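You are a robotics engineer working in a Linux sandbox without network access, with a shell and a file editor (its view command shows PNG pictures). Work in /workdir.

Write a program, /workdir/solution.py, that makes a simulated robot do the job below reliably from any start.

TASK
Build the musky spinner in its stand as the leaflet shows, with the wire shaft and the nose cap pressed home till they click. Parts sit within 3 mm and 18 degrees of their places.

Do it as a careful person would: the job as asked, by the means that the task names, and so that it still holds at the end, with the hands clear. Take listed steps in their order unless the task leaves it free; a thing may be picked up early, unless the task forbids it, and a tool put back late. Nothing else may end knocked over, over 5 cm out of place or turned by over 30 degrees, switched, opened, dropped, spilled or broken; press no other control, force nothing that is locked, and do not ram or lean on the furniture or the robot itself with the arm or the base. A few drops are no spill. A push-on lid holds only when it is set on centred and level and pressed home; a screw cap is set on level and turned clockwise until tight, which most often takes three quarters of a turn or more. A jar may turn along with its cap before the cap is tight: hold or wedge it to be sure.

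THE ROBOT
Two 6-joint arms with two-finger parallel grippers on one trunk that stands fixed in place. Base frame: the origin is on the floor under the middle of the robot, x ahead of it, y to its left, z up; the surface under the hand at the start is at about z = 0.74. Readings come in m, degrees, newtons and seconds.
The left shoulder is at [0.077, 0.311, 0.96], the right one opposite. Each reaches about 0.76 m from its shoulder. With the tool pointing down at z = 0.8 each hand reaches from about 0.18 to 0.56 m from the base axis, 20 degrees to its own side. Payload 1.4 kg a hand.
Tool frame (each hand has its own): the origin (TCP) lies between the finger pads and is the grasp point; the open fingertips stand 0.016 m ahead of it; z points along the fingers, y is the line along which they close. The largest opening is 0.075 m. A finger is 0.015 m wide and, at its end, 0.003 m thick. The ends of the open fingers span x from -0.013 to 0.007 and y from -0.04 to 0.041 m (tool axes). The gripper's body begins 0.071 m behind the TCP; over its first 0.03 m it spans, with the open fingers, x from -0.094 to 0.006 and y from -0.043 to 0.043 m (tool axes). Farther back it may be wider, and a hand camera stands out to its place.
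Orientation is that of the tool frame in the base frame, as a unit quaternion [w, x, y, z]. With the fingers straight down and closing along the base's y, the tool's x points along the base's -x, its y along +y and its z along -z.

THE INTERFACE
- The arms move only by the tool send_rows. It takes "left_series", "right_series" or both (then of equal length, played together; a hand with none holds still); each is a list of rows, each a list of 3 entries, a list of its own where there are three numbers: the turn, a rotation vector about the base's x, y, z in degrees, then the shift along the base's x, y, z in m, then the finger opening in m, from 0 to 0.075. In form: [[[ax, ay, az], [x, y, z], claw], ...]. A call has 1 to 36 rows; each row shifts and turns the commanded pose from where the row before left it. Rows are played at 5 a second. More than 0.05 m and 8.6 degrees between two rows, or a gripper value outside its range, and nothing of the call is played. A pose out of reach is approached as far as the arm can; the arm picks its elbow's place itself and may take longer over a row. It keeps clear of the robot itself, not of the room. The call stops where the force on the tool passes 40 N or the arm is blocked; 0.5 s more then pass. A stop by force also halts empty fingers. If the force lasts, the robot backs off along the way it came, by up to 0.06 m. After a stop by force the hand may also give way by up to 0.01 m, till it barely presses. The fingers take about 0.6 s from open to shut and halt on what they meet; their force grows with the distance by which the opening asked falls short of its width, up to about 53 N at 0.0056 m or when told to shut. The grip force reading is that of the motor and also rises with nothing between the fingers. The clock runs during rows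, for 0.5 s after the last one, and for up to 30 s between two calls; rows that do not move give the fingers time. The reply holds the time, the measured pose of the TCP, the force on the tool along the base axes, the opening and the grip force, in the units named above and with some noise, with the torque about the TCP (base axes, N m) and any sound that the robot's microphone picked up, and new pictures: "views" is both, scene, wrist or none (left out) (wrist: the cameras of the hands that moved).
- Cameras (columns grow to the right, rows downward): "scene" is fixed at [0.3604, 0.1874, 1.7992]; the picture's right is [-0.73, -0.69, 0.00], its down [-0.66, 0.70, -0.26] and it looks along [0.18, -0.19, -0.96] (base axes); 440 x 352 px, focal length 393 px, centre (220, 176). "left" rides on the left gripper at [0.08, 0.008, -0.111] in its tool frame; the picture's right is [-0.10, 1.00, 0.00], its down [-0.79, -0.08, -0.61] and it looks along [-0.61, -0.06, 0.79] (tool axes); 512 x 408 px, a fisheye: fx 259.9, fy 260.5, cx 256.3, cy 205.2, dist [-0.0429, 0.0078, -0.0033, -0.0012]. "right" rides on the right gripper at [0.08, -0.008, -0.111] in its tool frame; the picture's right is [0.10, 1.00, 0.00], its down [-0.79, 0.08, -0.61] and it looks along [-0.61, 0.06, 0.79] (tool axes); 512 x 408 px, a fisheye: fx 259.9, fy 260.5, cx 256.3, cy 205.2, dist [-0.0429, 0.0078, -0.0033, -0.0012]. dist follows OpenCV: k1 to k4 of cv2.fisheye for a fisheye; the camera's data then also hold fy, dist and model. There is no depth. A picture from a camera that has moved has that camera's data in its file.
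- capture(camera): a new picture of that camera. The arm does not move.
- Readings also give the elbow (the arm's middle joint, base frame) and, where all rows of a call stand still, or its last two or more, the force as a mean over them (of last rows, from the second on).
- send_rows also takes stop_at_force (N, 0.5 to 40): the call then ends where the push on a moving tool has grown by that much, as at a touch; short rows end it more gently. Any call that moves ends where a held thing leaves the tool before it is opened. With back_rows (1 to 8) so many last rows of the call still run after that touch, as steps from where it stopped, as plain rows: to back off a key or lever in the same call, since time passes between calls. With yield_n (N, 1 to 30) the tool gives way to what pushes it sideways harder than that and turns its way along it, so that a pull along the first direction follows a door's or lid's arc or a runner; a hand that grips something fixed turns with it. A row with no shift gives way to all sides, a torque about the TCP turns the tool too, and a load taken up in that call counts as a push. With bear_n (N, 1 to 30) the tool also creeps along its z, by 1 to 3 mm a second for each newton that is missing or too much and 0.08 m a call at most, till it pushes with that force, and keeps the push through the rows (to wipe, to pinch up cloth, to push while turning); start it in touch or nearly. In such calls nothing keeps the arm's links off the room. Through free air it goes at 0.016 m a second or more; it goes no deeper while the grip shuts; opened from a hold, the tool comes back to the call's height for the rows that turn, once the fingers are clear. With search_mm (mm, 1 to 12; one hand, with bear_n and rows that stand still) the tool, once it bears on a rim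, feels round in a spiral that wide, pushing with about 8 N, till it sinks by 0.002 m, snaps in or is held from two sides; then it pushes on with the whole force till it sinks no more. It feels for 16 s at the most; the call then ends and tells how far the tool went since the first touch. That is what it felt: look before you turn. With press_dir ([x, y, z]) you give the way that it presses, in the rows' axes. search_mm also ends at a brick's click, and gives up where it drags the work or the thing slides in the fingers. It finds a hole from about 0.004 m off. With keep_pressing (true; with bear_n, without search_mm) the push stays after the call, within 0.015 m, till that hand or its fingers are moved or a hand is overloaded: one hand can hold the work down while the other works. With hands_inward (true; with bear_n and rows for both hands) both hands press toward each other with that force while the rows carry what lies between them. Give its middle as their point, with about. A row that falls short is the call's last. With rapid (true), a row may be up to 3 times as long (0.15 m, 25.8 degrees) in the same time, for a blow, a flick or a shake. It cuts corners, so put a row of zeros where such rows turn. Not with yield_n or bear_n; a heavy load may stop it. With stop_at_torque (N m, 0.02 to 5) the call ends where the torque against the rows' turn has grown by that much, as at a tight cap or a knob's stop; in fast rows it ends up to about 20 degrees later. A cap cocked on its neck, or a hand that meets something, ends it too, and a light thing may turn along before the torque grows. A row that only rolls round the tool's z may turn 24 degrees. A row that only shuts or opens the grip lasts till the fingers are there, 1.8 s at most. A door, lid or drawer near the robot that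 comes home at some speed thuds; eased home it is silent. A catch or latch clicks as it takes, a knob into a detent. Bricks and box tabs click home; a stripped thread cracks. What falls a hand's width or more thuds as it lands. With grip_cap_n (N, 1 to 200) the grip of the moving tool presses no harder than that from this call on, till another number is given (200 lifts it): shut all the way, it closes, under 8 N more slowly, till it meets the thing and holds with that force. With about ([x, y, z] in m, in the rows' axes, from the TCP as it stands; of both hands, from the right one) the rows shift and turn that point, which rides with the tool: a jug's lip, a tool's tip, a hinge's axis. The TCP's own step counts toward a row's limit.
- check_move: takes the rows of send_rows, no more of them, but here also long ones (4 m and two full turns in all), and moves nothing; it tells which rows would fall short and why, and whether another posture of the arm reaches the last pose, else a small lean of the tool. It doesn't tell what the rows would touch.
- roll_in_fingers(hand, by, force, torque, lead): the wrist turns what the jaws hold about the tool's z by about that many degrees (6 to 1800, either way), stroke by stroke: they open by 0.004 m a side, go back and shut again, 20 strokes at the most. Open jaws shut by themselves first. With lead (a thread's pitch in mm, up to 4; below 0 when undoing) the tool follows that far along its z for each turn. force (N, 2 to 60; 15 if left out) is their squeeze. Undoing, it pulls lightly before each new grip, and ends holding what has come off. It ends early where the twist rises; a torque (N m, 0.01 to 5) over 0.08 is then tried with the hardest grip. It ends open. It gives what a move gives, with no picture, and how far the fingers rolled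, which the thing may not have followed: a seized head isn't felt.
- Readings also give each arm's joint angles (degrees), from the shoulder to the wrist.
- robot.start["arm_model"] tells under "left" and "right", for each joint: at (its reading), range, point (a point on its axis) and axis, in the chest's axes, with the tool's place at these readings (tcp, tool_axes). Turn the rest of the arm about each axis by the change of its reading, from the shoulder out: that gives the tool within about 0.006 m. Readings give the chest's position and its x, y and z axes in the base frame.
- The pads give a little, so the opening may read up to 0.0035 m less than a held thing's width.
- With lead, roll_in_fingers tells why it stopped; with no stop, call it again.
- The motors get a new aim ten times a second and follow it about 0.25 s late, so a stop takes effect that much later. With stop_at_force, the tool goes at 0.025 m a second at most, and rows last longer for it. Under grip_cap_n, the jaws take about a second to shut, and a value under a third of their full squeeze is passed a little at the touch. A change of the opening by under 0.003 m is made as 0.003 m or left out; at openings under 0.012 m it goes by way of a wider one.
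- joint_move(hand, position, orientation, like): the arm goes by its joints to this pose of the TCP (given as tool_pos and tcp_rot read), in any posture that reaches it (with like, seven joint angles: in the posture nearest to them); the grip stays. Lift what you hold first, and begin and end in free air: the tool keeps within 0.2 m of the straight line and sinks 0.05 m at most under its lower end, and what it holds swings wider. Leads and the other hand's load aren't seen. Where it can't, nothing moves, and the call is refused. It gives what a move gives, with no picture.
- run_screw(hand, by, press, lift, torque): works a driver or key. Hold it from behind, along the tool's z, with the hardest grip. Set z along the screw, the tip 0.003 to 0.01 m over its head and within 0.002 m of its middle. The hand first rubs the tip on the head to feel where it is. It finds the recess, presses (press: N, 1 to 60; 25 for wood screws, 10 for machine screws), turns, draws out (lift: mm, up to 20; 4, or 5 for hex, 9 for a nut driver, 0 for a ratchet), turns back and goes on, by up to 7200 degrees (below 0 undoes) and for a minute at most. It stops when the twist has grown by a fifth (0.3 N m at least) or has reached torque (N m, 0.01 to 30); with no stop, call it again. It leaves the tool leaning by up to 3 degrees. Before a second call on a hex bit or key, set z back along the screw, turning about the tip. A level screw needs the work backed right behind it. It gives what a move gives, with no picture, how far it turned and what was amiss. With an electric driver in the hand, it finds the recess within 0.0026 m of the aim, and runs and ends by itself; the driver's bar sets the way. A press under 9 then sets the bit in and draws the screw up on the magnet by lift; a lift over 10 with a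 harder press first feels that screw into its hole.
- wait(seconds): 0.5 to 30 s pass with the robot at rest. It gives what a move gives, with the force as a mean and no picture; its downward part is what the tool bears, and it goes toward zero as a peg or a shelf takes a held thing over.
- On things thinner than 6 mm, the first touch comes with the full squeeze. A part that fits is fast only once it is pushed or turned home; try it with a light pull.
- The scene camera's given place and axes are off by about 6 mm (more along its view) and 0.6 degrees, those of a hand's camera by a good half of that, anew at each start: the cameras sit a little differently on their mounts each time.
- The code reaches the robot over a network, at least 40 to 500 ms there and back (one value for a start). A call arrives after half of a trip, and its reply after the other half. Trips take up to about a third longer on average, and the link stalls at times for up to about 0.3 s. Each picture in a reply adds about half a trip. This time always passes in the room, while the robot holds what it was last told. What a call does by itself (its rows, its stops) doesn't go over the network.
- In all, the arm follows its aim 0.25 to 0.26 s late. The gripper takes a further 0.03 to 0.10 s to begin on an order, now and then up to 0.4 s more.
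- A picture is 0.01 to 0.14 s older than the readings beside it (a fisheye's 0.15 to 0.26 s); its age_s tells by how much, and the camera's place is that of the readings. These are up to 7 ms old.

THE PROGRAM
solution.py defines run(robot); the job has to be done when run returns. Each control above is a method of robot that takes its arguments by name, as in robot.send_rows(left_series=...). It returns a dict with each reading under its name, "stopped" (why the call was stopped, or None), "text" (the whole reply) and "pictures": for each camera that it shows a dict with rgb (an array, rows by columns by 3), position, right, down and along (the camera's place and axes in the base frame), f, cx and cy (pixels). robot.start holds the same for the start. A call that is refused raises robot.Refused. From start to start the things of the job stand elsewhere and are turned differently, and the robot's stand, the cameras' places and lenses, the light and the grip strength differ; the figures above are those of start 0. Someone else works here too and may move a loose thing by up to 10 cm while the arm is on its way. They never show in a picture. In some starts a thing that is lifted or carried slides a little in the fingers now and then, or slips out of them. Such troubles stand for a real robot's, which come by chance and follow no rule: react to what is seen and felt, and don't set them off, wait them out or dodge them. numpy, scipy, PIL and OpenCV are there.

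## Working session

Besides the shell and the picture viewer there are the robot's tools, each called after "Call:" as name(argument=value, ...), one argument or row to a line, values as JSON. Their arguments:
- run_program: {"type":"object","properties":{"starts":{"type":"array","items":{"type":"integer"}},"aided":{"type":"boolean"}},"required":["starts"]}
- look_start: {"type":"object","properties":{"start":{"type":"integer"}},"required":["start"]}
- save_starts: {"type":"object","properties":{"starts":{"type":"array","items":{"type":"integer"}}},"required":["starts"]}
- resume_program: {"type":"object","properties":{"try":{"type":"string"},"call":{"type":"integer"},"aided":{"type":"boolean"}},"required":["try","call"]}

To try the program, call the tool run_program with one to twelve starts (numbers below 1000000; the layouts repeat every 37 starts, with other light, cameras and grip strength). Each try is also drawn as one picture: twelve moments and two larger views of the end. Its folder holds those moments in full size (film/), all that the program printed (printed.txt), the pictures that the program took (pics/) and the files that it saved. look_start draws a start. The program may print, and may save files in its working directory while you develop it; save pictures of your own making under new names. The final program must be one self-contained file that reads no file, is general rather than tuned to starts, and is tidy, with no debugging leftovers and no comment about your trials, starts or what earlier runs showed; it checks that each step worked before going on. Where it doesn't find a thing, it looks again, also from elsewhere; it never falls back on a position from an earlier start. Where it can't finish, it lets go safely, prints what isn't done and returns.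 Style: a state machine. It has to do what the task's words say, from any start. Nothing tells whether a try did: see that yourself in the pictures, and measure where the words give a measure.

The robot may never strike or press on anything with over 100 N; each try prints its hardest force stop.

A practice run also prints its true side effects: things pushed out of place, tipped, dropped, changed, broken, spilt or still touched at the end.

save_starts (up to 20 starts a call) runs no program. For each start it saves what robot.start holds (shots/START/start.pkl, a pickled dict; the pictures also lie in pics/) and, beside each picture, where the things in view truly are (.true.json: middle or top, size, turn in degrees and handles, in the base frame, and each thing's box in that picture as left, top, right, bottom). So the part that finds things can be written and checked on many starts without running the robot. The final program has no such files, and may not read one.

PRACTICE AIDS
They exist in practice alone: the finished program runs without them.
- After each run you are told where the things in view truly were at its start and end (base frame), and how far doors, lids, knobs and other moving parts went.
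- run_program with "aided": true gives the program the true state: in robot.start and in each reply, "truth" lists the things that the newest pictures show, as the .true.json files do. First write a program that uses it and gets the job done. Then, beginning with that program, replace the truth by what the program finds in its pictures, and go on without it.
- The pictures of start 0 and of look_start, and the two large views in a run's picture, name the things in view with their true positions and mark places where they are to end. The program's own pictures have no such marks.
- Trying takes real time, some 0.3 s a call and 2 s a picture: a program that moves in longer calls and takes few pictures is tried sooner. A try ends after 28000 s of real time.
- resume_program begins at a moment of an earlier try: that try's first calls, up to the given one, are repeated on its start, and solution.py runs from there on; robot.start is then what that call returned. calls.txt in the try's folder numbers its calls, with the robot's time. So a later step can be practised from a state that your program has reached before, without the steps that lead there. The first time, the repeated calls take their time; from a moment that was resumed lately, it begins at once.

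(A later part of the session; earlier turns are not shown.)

View /tmp/s.png

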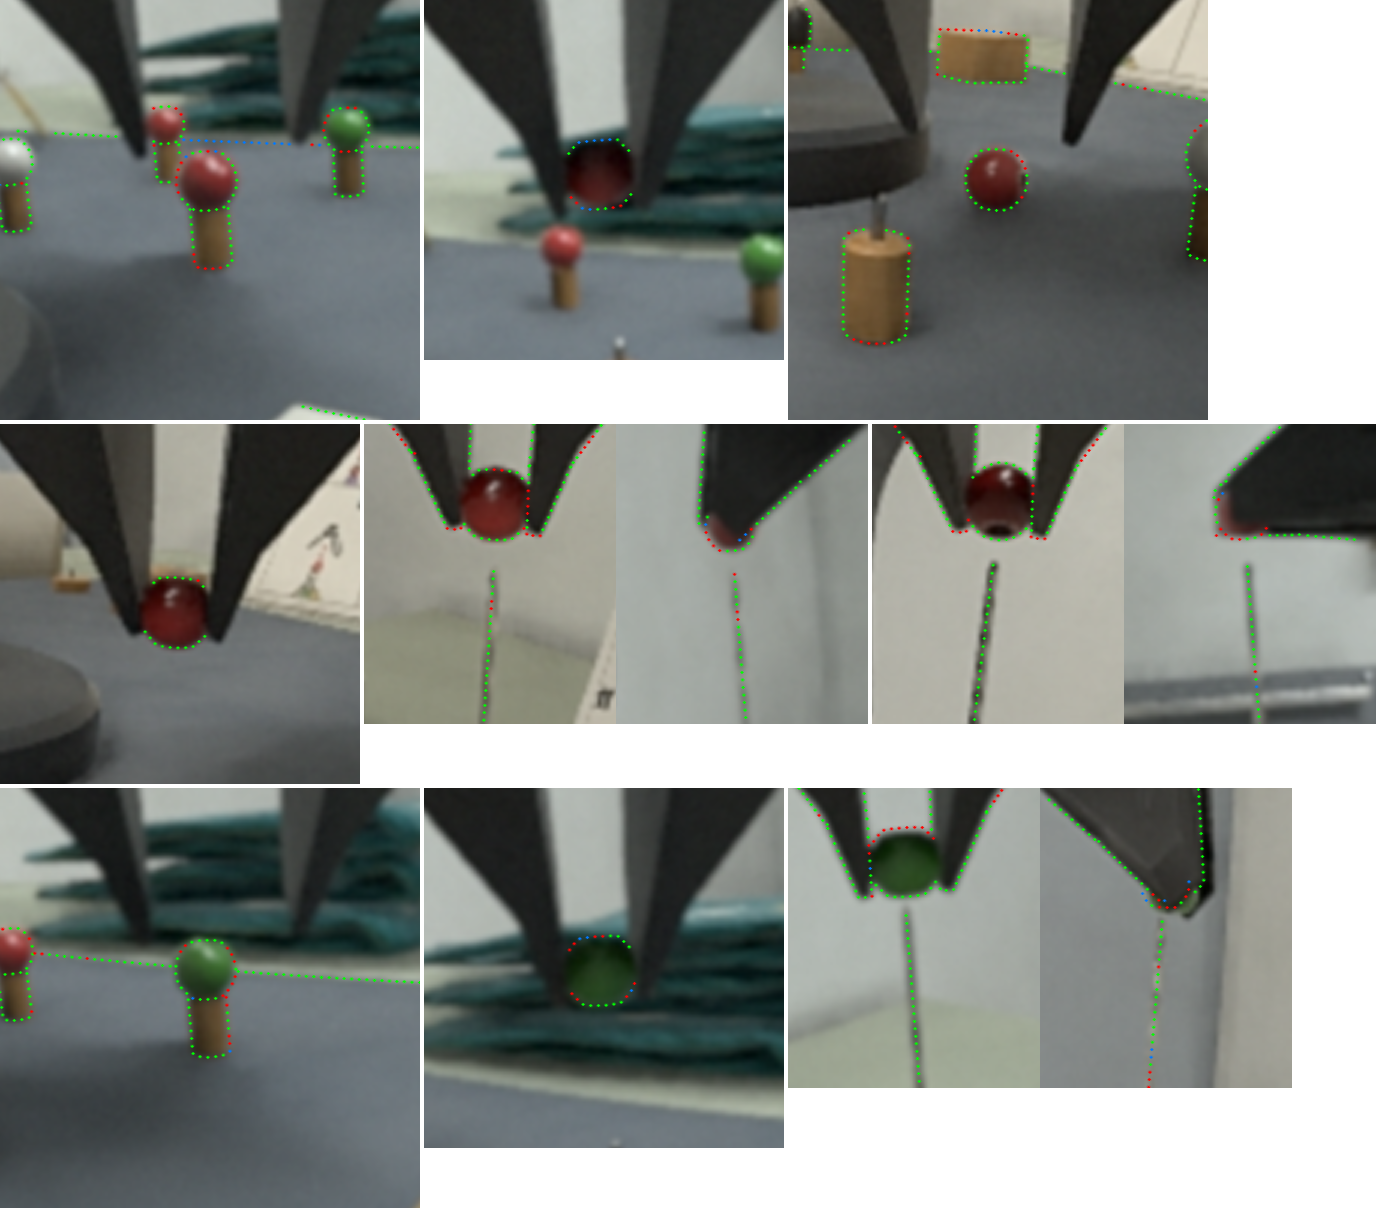

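```bash
cd /workdir; cat src/c_vision.py; cat dev/rp.py; cat dev/hook.py | head -150
```

```text
# ---------------------------------------------------------------- fitting shapes to pictures

class Frame:
    """A pose that a fit may change. spread: how far, as shifts and turns in the given axes."""

    def __init__(self, T, spread=(0,) * 6, axes=None):
        self.T = np.array(T, float)
        self.loosen(spread, axes)

    def loosen(self, spread, axes=None):
        self.prior = self.T.copy()
        basis = np.kron(np.eye(2), np.eye(3) if axes is None else axes) * np.asarray(spread, float)
        self.basis = basis[:, np.asarray(spread) > 0]
        self.x = np.zeros(self.basis.shape[1])
        self.information = np.eye(len(self.x))
        return self

    def step(self, dx):
        self.x = self.x + dx
        self.T = nudged(self.prior, self.basis @ self.x)

    @property
    def p(self):
        return self.T[:3, 3]


class Body(Frame):
    """A rigid thing made of convex pieces."""

    def __init__(self, pieces, T, spread=(0,) * 6, axes=None, weight=1.0):
        super().__init__(T, spread, axes)
        self.pieces, self.weight = pieces, weight


class View(Frame):
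    """A fisheye picture and the pose of its camera."""

    def __init__(self, picture, T, spread=(0,) * 6):
        super().__init__(T, spread)
        self.focal = np.array([picture['f'], picture.get('fy', picture['f'])], float)
        self.centre = np.array([picture['cx'], picture['cy']], float)
        self.lens = picture['dist']
        rgb = np.asarray(picture['rgb'], np.float32)
        rgb = rgb * (100 / np.percentile(rgb[::4, ::4].mean(2), 75))
        self.image = cv2.GaussianBlur(rgb, (0, 0), 0.6)
        self.height, self.width = rgb.shape[:2]
        step = np.linalg.norm(self.image[40:-40:3, 92:-90:3] - self.image[40:-40:3, 90:-92:3], axis=2)
        self.grain = max(1.0, float(np.median(step)))
        self.own = []
        self.tensor = None

    def bend(self, angle):
        a, k = np.minimum(angle, 1.3) ** 2, self.lens
        return 1 + a * (k[0] + a * (k[1] + a * (k[2] + a * k[3])))

    def pixels(self, Y):
        """Pixels of points given in the camera's frame."""
        r = np.hypot(Y[..., 0], Y[..., 1]) + 1e-12
        angle = np.arctan2(r, Y[..., 2])
        return Y[..., :2] * (angle * self.bend(angle) / r)[..., None] * self.focal + self.centre

    def project(self, X):
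        return self.pixels((np.asarray(X, float) - self.p) @ self.T[:3, :3])

    def trace(self, corners):
        """The whole pixels along a closed figure with these corners."""
        X = np.vstack([np.linspace(a, b, 25) for a, b in zip(corners, np.roll(corners, -1, 0))])
        return np.round(self.project(X)).astype(np.int32)

    def directions(self, uv):
        """Directions of pixels in the camera's frame."""
        x = (np.asarray(uv, float) - self.centre) / self.focal
        r = np.hypot(x[..., 0], x[..., 1]) + 1e-12
        angle = r
        for _ in range(6):
            angle = r / self.bend(angle)
        return np.concatenate([x * (np.sin(angle) / r)[..., None], np.cos(angle)[..., None]], -1)

    def rays(self, uv):
        return self.directions(uv) @ self.T[:3, :3].T

    def inside(self, uv, margin=3):
        d = uv - self.centre
        return ((uv[..., 0] > margin) & (uv[..., 0] < self.width - 1 - margin)
                & (uv[..., 1] > margin) & (uv[..., 1] < self.height - 1 - margin)
                & (np.hypot(d[..., 0], d[..., 1]) < 0.96 * self.focal[0] - margin))

    def sample(self, uv, image=None):
        image = self.image if image is None else image
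        grid = np.asarray(uv, np.float32)
        flat = grid.reshape(-1, grid.shape[-2], 2)
        out = cv2.remap(image, flat, None, cv2.INTER_LINEAR, borderMode=cv2.BORDER_REPLICATE)
        return out.reshape(grid.shape[:-1] + image.shape[2:])

    def own_outlines(self):
        found = [Outline(self, body, piece, 8.0) for body in self.own for piece in body.pieces]
        return [o for o in found if len(o.X)]

    def edge_support(self, uv, normal):
        """From 0 to 1: how clearly the picture has an edge with that normal at these pixels."""
        if self.tensor is None:
            gx, gy = (cv2.Sobel(self.image, cv2.CV_32F, i, 1 - i, scale=0.25) for i in (1, 0))
            self.tensor = np.dstack([(gx * gx).sum(2), (gx * gy).sum(2), (gy * gy).sum(2)])
        J = self.sample(uv, self.tensor)
        nx, ny = normal[..., 0], normal[..., 1]
        across = J[..., 0] * nx * nx + 2 * J[..., 1] * nx * ny + J[..., 2] * ny * ny
        strength = np.sqrt(np.maximum(0, across - 2 * (J[..., 0] + J[..., 2] - across)))
        return strength / (strength + 5 * self.grain)


class Outline:
    """Points along the silhouette of one piece in one view."""

    def __init__(self, view, body, piece, spacing):
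        self.body, self.piece = body, piece
        M = inverse(view.T) @ body.T
        Y = apply(M, piece.points)
        middle = Y.mean(0)
        self.X = np.zeros((0, 3))
        if Y[:, 2].max() < 0.01:
            return
        if piece.kind == 'solid':
            along = unit(middle)
            side = unit(cross(along, [0.3, 1.0, 0.1]))
            flat = Y @ np.array([side, cross(along, side)]).T / np.maximum(Y @ along, 1e-3)[:, None]
            order = cv2.convexHull(flat.astype(np.float32), returnPoints=False)[:, 0]
            order = np.append(order, order[0])
        else:
            order = np.arange(len(Y))
        corners, rays = piece.points[order], unit(Y[order])
        length = np.append(0, np.cumsum(np.linalg.norm(np.diff(rays, axis=0), axis=1))) * view.focal[0]
        count = int(np.clip(length[-1] / spacing, 6, 120))
        s = (np.arange(2 * count + 1) / (2 * count)) * length[-1]
        X = np.column_stack([np.interp(s, length, corners[:, i]) for i in range(3)])
        Y = apply(M, X)
        uv = view.pixels(Y)
        tangent = unit(uv[2::2] - uv[:-2:2])
        self.polygon, self.X, self.uv = uv.astype(np.float32), X[1::2], uv[1::2]
        self.low, self.high = uv.min(0), uv.max(0)
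        self.depth, self.camera = np.linalg.norm(Y[1::2], axis=1), inverse(M)
        self.normal = np.column_stack([tangent[:, 1], -tangent[:, 0]])
        self.usable = view.inside(self.uv) & (piece.kind == 'solid' or Y[1::2, 2] > 0.01)
        if piece.zone is not None:
            self.usable &= piece.zone(self.X)

    def meets(self, rays):
        """How far rays, given in the camera's frame, go before they meet the piece."""
        return self.piece.meets(self.camera[:3, 3], rays @ self.camera[:3, :3].T)


def outlines(view, bodies, spacing=2.5):
    """The silhouettes of the bodies, with the hidden stretches marked as not usable."""
    found = [Outline(view, body, piece, spacing) for body in bodies + view.own for piece in body.pieces]
    found = [o for o in found if len(o.X) and view.inside(o.uv, -30).any()]
    solids = [o for o in found if o.piece.kind == 'solid']
    low, high = np.array([o.low for o in solids]) - 4, np.array([o.high for o in solids]) + 4
    for o in found:
        o.usable &= o.body.weight > 0 and o.piece.colour is not None
        if not solids or not o.usable.any():
            continue
        gap = (3.5 if o.piece.kind == 'wire' else 1.6) * o.normal
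        rays = view.directions(np.stack([o.uv + gap, o.uv - gap])).reshape(-1, 3)
        for k in np.flatnonzero(((low < o.high) & (high > o.low)).all(1)):
            if solids[k] is not o:
                outside, inside = solids[k].meets(rays).reshape(2, -1)
                if solids[k].piece.colour == o.piece.colour:
                    o.usable &= np.isinf(outside)
                o.usable &= np.minimum(outside, inside) > o.depth - 1 * MM
    return [o for o in found if o.usable.any()]


def ridge_profile(profile):
    """How much each sample differs from both its neighbours 3 pixels away (samples every half pixel)."""
    before, after = profile[:, 6:-6] - profile[:, :-12], profile[:, 6:-6] - profile[:, 12:]
    return np.maximum(0, np.linalg.norm(before + after, axis=2) - np.linalg.norm(before - after, axis=2)) / 2


def find_edges(view, o, reach):
    """For each usable point of an outline: the offset of the nearest clear edge, and its strength."""
    uv, normal = o.uv[o.usable], o.normal[o.usable]
    pad = 3.0 if o.piece.kind == 'wire' else 0.75
    s = np.arange(-reach - 0.5 - pad, reach + 0.51 + pad, 0.5)
    points = uv[:, None] + normal[:, None] * s[:, None]
    along = 0.7 * normal[:, None, ::-1] * [1, -1]
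    profile = (view.sample(points + along) + view.sample(points - along)) / 2
    if o.piece.kind == 'wire':
        strength, s = ridge_profile(profile), s[6:-6]
    else:
        strength, s = np.linalg.norm(profile[:, 3:] - profile[:, :-3], axis=2), s[:-3] + 0.75
    a, b, c = strength[:, :-2], strength[:, 1:-1], strength[:, 2:]
    score = ((b >= a) & (b > c)) * b / (b + 6 * view.grain) * np.exp(-0.5 * (s[1:-1] / (0.8 * reach)) ** 2)
    rows, best = np.arange(len(uv)), score.argmax(1)
    a, b, c = a[rows, best], b[rows, best], c[rows, best]
    offset = s[1:-1][best] + 0.25 * (a - c) / np.minimum(a - 2 * b + c, -1e-6)
    clear = (score[rows, best] > 0) * np.clip(b / view.grain / 2.5 - 0.6, 0, 1)
    return np.clip(offset, -reach - 1, reach + 1), clear


def fit(views, bodies, reaches=(5, 3, 2, 1.5)):
    """Moves the loose views and bodies till the silhouettes lie on the pictures' edges.

    Sets body.seen: for each view, the numbers of outline points that are in sight and that match."""
    frames = [f for f in views + bodies + [b for v in views for b in v.own] if len(f.x)]
    ends = np.cumsum([0] + [len(f.x) for f in frames])
    slot = {id(f): slice(a, b) for f, a, b in zip(frames, ends, ends[1:])}
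    for reach in reaches:
        planes = []
        for view in views:
            for o in outlines(view, bodies):
                offset, clear = find_edges(view, o, reach)
                normal = o.normal[o.usable]
                uv = o.uv[o.usable] + normal * offset[:, None]
                plane = unit(cross(view.directions(uv), view.directions(uv + normal[:, ::-1] * [1, -1])))
                planes.append((view, o.body, o.X[o.usable], plane, clear))
        scale = max(0.45, 0.3 * reach)
        for _ in range(3):
            H = np.eye(ends[-1])
            g = np.concatenate([f.x for f in frames] + [[]])
            for body in bodies + [b for v in views for b in v.own]:
                body.seen = np.zeros((len(views), 2))
            for view, body, X, plane, clear in planes:
                W = apply(body.T, X)
                arm = W - view.p
                slope = plane @ view.T[:3, :3].T * (view.focal[0] / np.linalg.norm(arm, axis=1))[:, None]
                miss = (slope * arm).sum(1)
                body.seen[views.index(view)] += len(X), (clear * (np.abs(miss) < 1)).sum()
                weight = body.weight * clear / (1 + (miss / scale) ** 2) ** 2 / (2 * scale) ** 2
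                J = np.zeros((len(X), ends[-1]))
                if len(body.x):
                    J[:, slot[id(body)]] = np.hstack([slope, cross(W - body.p, slope)]) @ body.basis
                if len(view.x):
                    J[:, slot[id(view)]] = -np.hstack([slope, cross(arm, slope)]) @ view.basis
                H += J.T @ (J * weight[:, None])
                g += J.T @ (weight * miss)
            if not frames:
                return
            dx = -np.linalg.solve(H, g)
            for f in frames:
                f.step(dx[slot[id(f)]])
    covariance = np.linalg.inv(H)
    for f in frames:
        f.information = np.linalg.inv(covariance[slot[id(f)], slot[id(f)]])


def match(body, view=slice(None)):
    """The share of a fitted body's visible outline that lies on edges."""
    total, good = body.seen[view].reshape(-1, 2).sum(0)
    return good / max(total, 12)


def best_shift(view, bodies, reach, others=()):
    """The picture shift, up to the reach in pixels, that best lays the bodies' outlines on edges."""
    found = [o for o in outlines(view, list(bodies) + list(others), 3.5) if o.body in bodies
             and o.piece.kind != 'wire']
    if not found:
        return np.zeros(2), 0.0
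    uv = np.vstack([o.uv[o.usable] for o in found])
    normal = np.vstack([o.normal[o.usable] for o in found])
    steps = np.arange(-round(reach), round(reach) + 1)
    shifts = np.array(list(itertools.product(steps, steps)), float)
    score = view.edge_support(uv + shifts[:, None], normal).mean(1)
    best = np.argmax(score * (1 - 0.15 * (shifts ** 2).sum(1) / reach ** 2))
    return shifts[best], float(score[best])


def slide(view, frame, bodies, point, reach, others=()):
    """Coarse fit: moves the frame, a body or the view, so that the bodies round the point meet the picture."""
    shift, score = best_shift(view, bodies, reach, others)
    ray = view.rays(view.project(point) + shift)
    across = np.eye(3) - np.outer(ray, ray)
    J = across @ np.hstack([np.eye(3), cross(np.eye(3), point - frame.p).T]) @ frame.basis
    wanted = across @ (point - view.p)
    frame.step(np.linalg.lstsq(J, wanted if frame is view else -wanted, rcond=1e-3)[0])
    return score


def sweep(views, bodies, offsets, others=()):
    """For each offset of the bodies: how well their outlines lie on the edges of the views."""
    total, count = np.zeros(len(offsets)), np.full(len(offsets), 15.0)
    for view in views:
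        found = [o for o in outlines(view, bodies + list(others), 4.0) if o.body in bodies]
        if found:
            uv = view.project(np.vstack([apply(o.body.T, o.X[o.usable]) for o in found]) + offsets[:, None])
            seen = view.inside(uv)
            total += (view.edge_support(uv, np.vstack([o.normal[o.usable] for o in found])) * seen).sum(1)
            count += seen.sum(1)
    return total / count


def support(view, body, others):
    """From 0 to 1: how well the visible outline of a body lies on the edges of a view."""
    found = [o for o in outlines(view, [body] + others, 1.5) if o.body is body]
    edges = [view.edge_support(o.uv[o.usable], o.normal[o.usable]) for o in found]
    return sum(e.sum() for e in edges) / (8 + sum(len(e) for e in edges))


def grid(reach, step):
    """Level offsets out to the reach."""
    s = np.arange(-round(reach / step), round(reach / step) + 1) * step
    return np.array([(x, y, 0.0) for x in s for y in s if math.hypot(x, y) <= reach + 1e-9])


class EdgeMap:
    """For the pixels round a point of a view, and eight directions: how well an edge near them supports an outline."""
    HALF = 110

    def __init__(self, view, point):
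        self.view, self.corner = view, np.round(view.project(point)) - self.HALF
        uv = np.dstack(np.meshgrid(*[np.arange(2 * self.HALF + 1.0)] * 2)) + self.corner
        self.blind = (~view.inside(uv)).astype(np.uint8)
        for o in view.own_outlines():
            cv2.fillPoly(self.blind, [np.round(o.polygon - self.corner).astype(np.int32)], 1)
        self.blind = cv2.dilate(self.blind, np.ones((7, 7))) > 0
        self.sharp = [view.edge_support(uv, np.array([-math.sin(a), math.cos(a)])) for a in np.arange(8) * math.pi / 8]
        self.spread = None

    def widen(self, width):
        """Lets the edges count out to about this many pixels."""
        disc = cv2.getStructuringElement(cv2.MORPH_ELLIPSE, (2 * (width // 2) + 1,) * 2)
        maps = [np.sqrt(cv2.GaussianBlur(cv2.dilate(m, disc), (0, 0), 0.5 * width + 0.1)) for m in self.sharp]
        self.spread = np.where(self.blind, np.mean(maps) + 0.1, maps)

    def score(self, loops):
        """The mean support of closed curves, whose points run along the last axis but one."""
        uv = self.view.project(loops) - self.corner
        along = np.roll(uv, 1, -2) - np.roll(uv, -1, -2)
        direction = np.round(np.arctan2(along[..., 1], along[..., 0]) * 8 / math.pi).astype(int) % 8
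        u, v = np.moveaxis(np.clip(uv + 0.5, 0, 2 * self.HALF).astype(int), -1, 0)
        return self.spread[direction, v, u].mean(-1)
"""offline replay: from rp import *; job,state,R=at('022',100,'align')"""
import sys,glob,pickle,os
exec(compile(''.join(open(f).read() for f in sorted(glob.glob('/workdir/src/[a-y]_*.py')))+open('/workdir/dev/hook.py').read(),'sol','exec'))
def records(run):
    f=open(glob.glob(f'/workdir/runs/{run}*')[0]+'/rec.pkl','rb');out=[]
    while True:
        try: out.append(pickle.load(f))
        except EOFError: return out
def decode(r):
    r=dict(r);r['pictures']={c:{**p,'rgb':cv2.imdecode(p['rgb'],1)} for c,p in r['pictures'].items()};return r
class Replay:
    class Refused(Exception): pass
    def __init__(s,run,n=0):
        L=records(run);s.start=decode(L[0][2]);s.L={r.get('n',i+1):(a,k,r) for i,(a,k,r) in enumerate(L[1:])};s.n=n;s.t=0
    def __getattr__(s,name):
        if name.startswith('_'): raise AttributeError(name)
        def call(**kw):
            if name=='check_move' and s.L[s.n+1][0]!=name: return {'text':''}
            s.n+=1;assert s.L[s.n][0]==name,(s.n,name,s.L[s.n][0]);return decode(s.L[s.n][2])
        return call
def at(run,n,state=''):
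    R=REC[0]=Replay(run,n);job,name=load_job(sorted(glob.glob(f'/workdir/runs/{run}*/states/{n:03d}_{state}*.pkl'))[0],R);STATE[0]=name
    return job,getattr(job,name),R
def snap(*a,**k): pass
def sheet(ims,cols=3,out='/tmp/p.png'):
    h=max(i.shape[0] for i in ims);w=max(i.shape[1] for i in ims);W=np.zeros((h*-(-len(ims)//cols),w*min(cols,len(ims)),3),np.uint8)
    for k,i in enumerate(ims): W[k//cols*h:k//cols*h+i.shape[0],k%cols*w:k%cols*w+i.shape[1]]=i
    cv2.imwrite(out,W[...,::-1])
def survey_of(run,upto=32):
    L=records(run);R=REC[0]=Replay(run);b=Bench(R);H={h.name:h for h in b.hands};views=[]
    for k,(name,kw,r) in enumerate(L[1:upto+1]):
        r=decode(r)
        if name in ('check_move','wait'): continue
        if name=='capture':
            h=H[kw['camera']];h.robot=type('C',(),{'capture':lambda s,camera:r})();h.find_mount();h.robot=R
        else:
            h=H['left' if 'left_series' in kw else 'right'];h.read(r)
            if r['pictures']: views.append(h.view(r))
    b.views=views[:12];b.find_board();b.refine_arms((6,4,3,2,1.5));b.refine_arms((3,2,1.5));b.views=views;b.refine_arms((3,2,1.5));return b


# ======================= development hooks (not part of the final program)
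import pickle, time, os, sys, traceback, glob, io
np.set_printoptions(precision=2, suppress=True, linewidth=170)
U6 = np.array([1e3, 1e3, 1e3, 57.3, 57.3, 57.3])
_LOG = open('log.txt', 'w') if os.path.basename(os.getcwd())[:3].isdigit() else sys.stdout
def LOG(*a): print(*a, file=_LOG, flush=True)
class Recorder:
    def __init__(s, robot, n=0):
        s._r = robot; s.start = robot.start; s.Refused = robot.Refused; s.n = n; s.t = robot.start['time']
        s.f = open('rec.pkl', 'wb'); s._put('start', {}, robot.start)
    def _put(s, name, kw, r):
        r2 = dict(r); r2['n'] = s.n; r2['pictures'] = {c: {**p, 'rgb': cv2.imencode('.png', p['rgb'])[1]} for c, p in (r.get('pictures') or {}).items()}
        pickle.dump((name, kw, r2), s.f); s.f.flush(); s.t = r.get('time', s.t); s.last = r
    def __getattr__(s, name):
        f = getattr(s._r, name)
        def call(**kw):
            r = f(**kw); s.n += 1; s._put(name, kw, r)
            for l in r.get('text', '').split('\n'):
                if not l.startswith(('time', 'left_', 'right_', 'chest', 'taken', 'stops so far')) and 'joints allow' not in l and l.strip() and 'picture' not in l: LOG('   [%d] TEXT' % s.n, l.replace('hand out of reach, approached as far as the arm can', 'SHORT')[:170])
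            return r
        return call
_G = globals()
_NAMED = {id(v): k for k, v in list(_G.items()) if isinstance(v, (Design, type)) and getattr(v, '__module__', None) == Design.__module__ or k in ('PEGS',)}
for _d in [STAND] + LEAFLET: _NAMED[id(_d.pieces)] = 'P:' + _NAMED[id(_d)]
class _Pick(pickle.Pickler):
    def persistent_id(s, o):
        if isinstance(o, Recorder) or type(o).__name__ == 'Replay': return 'robot'
        return _NAMED.get(id(o))
def save_job(job, state, path):
    views, job.bench.views = job.bench.views, []
    with open(path, 'wb') as f: _Pick(f).dump((job, state))
    job.bench.views = views
def load_job(path, robot):
    class U(pickle.Unpickler):
        def persistent_load(s, k): return robot if k == 'robot' else _G[k[2:]].pieces if k.startswith('P:') else _G[k]
    return U(open(path, 'rb')).load()
def draw(view,bodies,centre=None,half=50,s=4,gain=1.6,reach=1.5):
    c=view.centre if centre is None else (view.project(centre) if len(centre)==3 else np.array(centre))
    hx,hy=(half,half) if np.isscalar(half) else half
    x0,y0=int(c[0]-hx),int(c[1]-hy)
    M=np.array([[s,0,-(x0-.5)*s-.5],[0,s,-(y0-.5)*s-.5]],float)
    im=cv2.warpAffine((np.clip(view.image*gain/255,0,1)**.8*255).astype(np.uint8),M,(int(2*hx*s),int(2*hy*s)),flags=cv2.INTER_CUBIC)
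    if bodies is not None:
      for o in outlines(view,bodies):
        off,cl=find_edges(view,o,reach)
        for u,d,k in zip(o.uv[o.usable],off,cl):
            p=(M@np.r_[u,1]*16).astype(int);cv2.circle(im,tuple(map(int,p)),14 if s>2 else 9,(0,255,0) if k>.4 and abs(d)<.7 else (255,0,0) if k>.4 else (0,120,255),-1,cv2.LINE_AA,4)
    return np.ascontiguousarray(im[::-1,::-1])
_fit = fit; LAST = []; REC = [None]; STATE = ['']
def fit(views, bodies, *a):
    _fit(views, bodies, *a); LAST[:] = [views, bodies]
def snap(tag, centre, half=50, s=3):
    try:
        views, bodies = LAST; os.makedirs('fits', exist_ok=True)
        if views: cv2.imwrite('fits/%03d_%s.png' % (REC[0].n, tag), np.hstack([draw(v, bodies, centre, half, s) for v in views])[..., ::-1])
    except Exception as e: LOG('snap failed', repr(e))
def wrap_method(cls, name, after):
    if not hasattr(cls, name): return
    f = getattr(cls, name)
    def g(self, *a, **k):
        try: return f(self, *a, **k)
        finally:
            try: after(self, *a, **k)
            except Exception as e: LOG('hook', name, 'failed', repr(e))
    g.__name__ = name; setattr(cls, name, g)
def loose(): return [b for b in LAST[1] if len(b.x)]
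def ms(b): return '/'.join('%.2f(%d)' % (match(b, i), b.seen[i, 0]) for i in range(len(b.seen)))
def _observe(j, *a):
    if OBS[0] is None or len(OBS[0]) < 2: return LOG('   [%d] obs: no stand' % REC[0].n)
    part, col = RECOG[0], OBS[1][1]; T = inverse(j.stand.T) @ j.hand.T @ j.hand.held.T; v = OBS[0]
    LOG('   [%d] obs foot' % REC[0].n, T[:3, 3] * 1e3, 'tilt %.1f' % (j.offset()[2] / DEG), 'part', ms(part), (difference(part.T, part.prior) * U6)[:3], 'col', ms(col), (apply(col.T, UP * T[2, 3]) - apply(col.prior, UP * T[2, 3])) * 1e3,
        'w %.0f %.0fdeg' % (np.linalg.norm(v[1].p - part.p) * 1e3, angle_between(v[1].p - part.p, v[0].p - part.p) / DEG) if a[0][0] > 5 else '')
    LAST[:] = [v, [OBS[1][0], col, part]]; snap('observe', j.hand.pads - UP * (.015 if not j.part.bladed else .02), (42, 50))
wrap_method(Job, 'observe', _observe)
OBS = [None, None]
_fh = Job.fit_held
def fit_held(j, views, others):
    OBS[:] = views, others; before = j.hand.held.T.copy()
    try: _fh(j, views, others)
    finally:
        b = RECOG[0]; d = difference(j.hand.held.T, before) * U6
        if len(views) == 1:
            LOG('   [%d] held' % REC[0].n, ms(b), d, 'opening %.1f' % (j.hand.opening * 1e3)); LAST[:] = [views, [b]]; snap('held', j.hand.pads, 60)
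        elif np.abs(d[:3]).max() > 1.5 or np.abs(d[3:]).max() > 3: LOG('   SLID', d)
Job.fit_held = fit_held
ONSTAND = [None, None]
_fos = Job.fit_on_stand
def fit_on_stand(j, views, parts):
    r = _fos(j, views, parts); ONSTAND[:] = LAST[1][:-1], r; return r
Job.fit_on_stand = fit_on_stand
def _check(j):
    b, off = ONSTAND[0][0], ONSTAND[1][0]; LOG('   [%d] check' % REC[0].n, ms(b), None if off is None else off * U6, 'yaw %.0f' % (yaw_of(b.T[:3, 0]) / DEG)); snap('check', b.p, 60)
wrap_method(Job, 'check', _check)
def _inspect(j):
    for (d, _), b, o in zip(j.built, *ONSTAND): LOG('   inspect', d.name, ms(b), None if o is None else o * U6)
    snap('inspect', j.stand.p + UP * .17, (60, 140), 2)
wrap_method(Job, 'inspect', _inspect)
RECOG = [None]
_recog = Bench.recognises
def recognises(b, d, body, share): RECOG[0] = body; return _recog(b, d, body, share)
Bench.recognises = recognises
def _measure(b, design, *a): x = RECOG[0]; LAST[1] = [x]; LOG('   [%d] measure' % REC[0].n, design.name, ms(x), x.p * 1e3, 'tilt %.0f' % (angle_between(x.T[:3, 2], UP) / DEG), difference(x.T, x.prior) * U6); snap('measure', middle_of(design, x.T), 55)
wrap_method(Bench, 'measure', _measure)
_search = Bench.search
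def search(b, design, views, *a):
    q, x = _search(b, design, views, *a)
    LOG('   [%d] search' % REC[0].n, design.name, '%.2f' % q, len(views), *((middle_of(design, x.T) * 1e3, 'tilt %.0f' % (angle_between(x.T[:3, 2], UP) / DEG)) if x else ()))
    if x: LAST[:] = [b.best_views(views, x.p, 3), [x]]; snap('search_' + design.name.split()[0], middle_of(design, x.T), 40)
    return q, x
Bench.search = search
def _register(b, view, *a, **k):
    if STATE[0] in ('fetch',) and loose():
        x = loose()[0]; LOG('   [%d] register' % REC[0].n, int(view.matched), (difference(view.T, view.tool @ view.hand.mount) * U6)[:3], 'part', ms(x), (difference(x.T, x.prior) * U6)[:3]); snap('pick', x.p, 70)
wrap_method(Bench, 'register', _register)
def _glide(h, T, *a, **k):
    if VERBOSE: LOG('      [%d] glide miss' % REC[0].n, (apply(h.T, PAD) - apply(T, PAD)) * 1e3, np.degrees(difference(h.T, T)[3:]), 'F', h.force)
wrap_method(Hand, 'glide', _glide)
wrap_method(Job, 'is_on', lambda j, d: LOG('   [%d] is_on' % REC[0].n, 'offset', np.array(j.offset()[:2]) * 1e3, 'tug %.1f' % ((SWAYS[-3] - SWAYS[-2]) @ d * 1e3 if j.part.small and len(SWAYS) > 2 else 0)))
SWAYS = []
wrap_method(Hand, 'sway', lambda h, s: SWAYS.append(h.pads))
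wrap_method(Hand, 'stir', lambda h, r: LOG('   [%d] STIR' % REC[0].n, r, apply(h.T, PAD) * 1e3))
def _rows(h, *a, **k):
    if STATE[0] == 'press': LOG('      [%d] press' % REC[0].n, apply(h.T, PAD) * 1e3, 'F', h.force, 'lag', np.degrees(h.aim - h.q), 'op %.1f' % (h.opening * 1e3))
wrap_method(Hand, 'play_rows', _rows)
_advance = Job.advance
def advance(job, state):
    R = REC[0]; STATE[0] = state.__name__; g = getattr(job, 'grasp', None)
    LOG('[%d] t=%.0f cpu=%.0f %s %s' % (R.n, R.t, time.process_time(), state.__name__, job.part.name if job.part else ''),
        '%s lean %.0f cost %.1f q %s' % (g.hand.name + (' SHIFT' if job.target is not None else ''), angle_between(g.held[:3, 2], -UP) / DEG, g.cost, np.degrees(g.q).round()) if state.__name__ == 'fetch' else '')
    OBS[0] = None
    if isinstance(R, Recorder): os.makedirs('states', exist_ok=True); save_job(job, state.__name__, 'states/%03d_%s.pkl' % (R.n, state.__name__))
    if STOP and STOP(job, state): return None
    n = len(job.setbacks); nxt = _advance(job, state)
    if len(job.setbacks) > n: LOG('   [%d] TROUBLE' % R.n, job.setbacks[-1])
    return nxt
Job.advance = advance
RESUME = None; STOP = None; VERBOSE = False
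def run(robot):
    R = REC[0] = Recorder(robot)
    try:
        if RESUME:
            path = sorted(glob.glob('/workdir/runs/%s*/states/%03d_%s*.pkl' % RESUME))[0]; R.n = RESUME[1]
            job, name = load_job(path, R); state = getattr(job, name)
            while state: state = job.advance(state)
        else: Job(R).run()
    except Exception as e: LOG(''.join(l for l in traceback.format_exception(e) if ', in g\n' not in l)[-900:]); print(repr(e))
def _old(h, d):
    if 'frame' not in d: d['frame'] = pose(-d['origin'])
```

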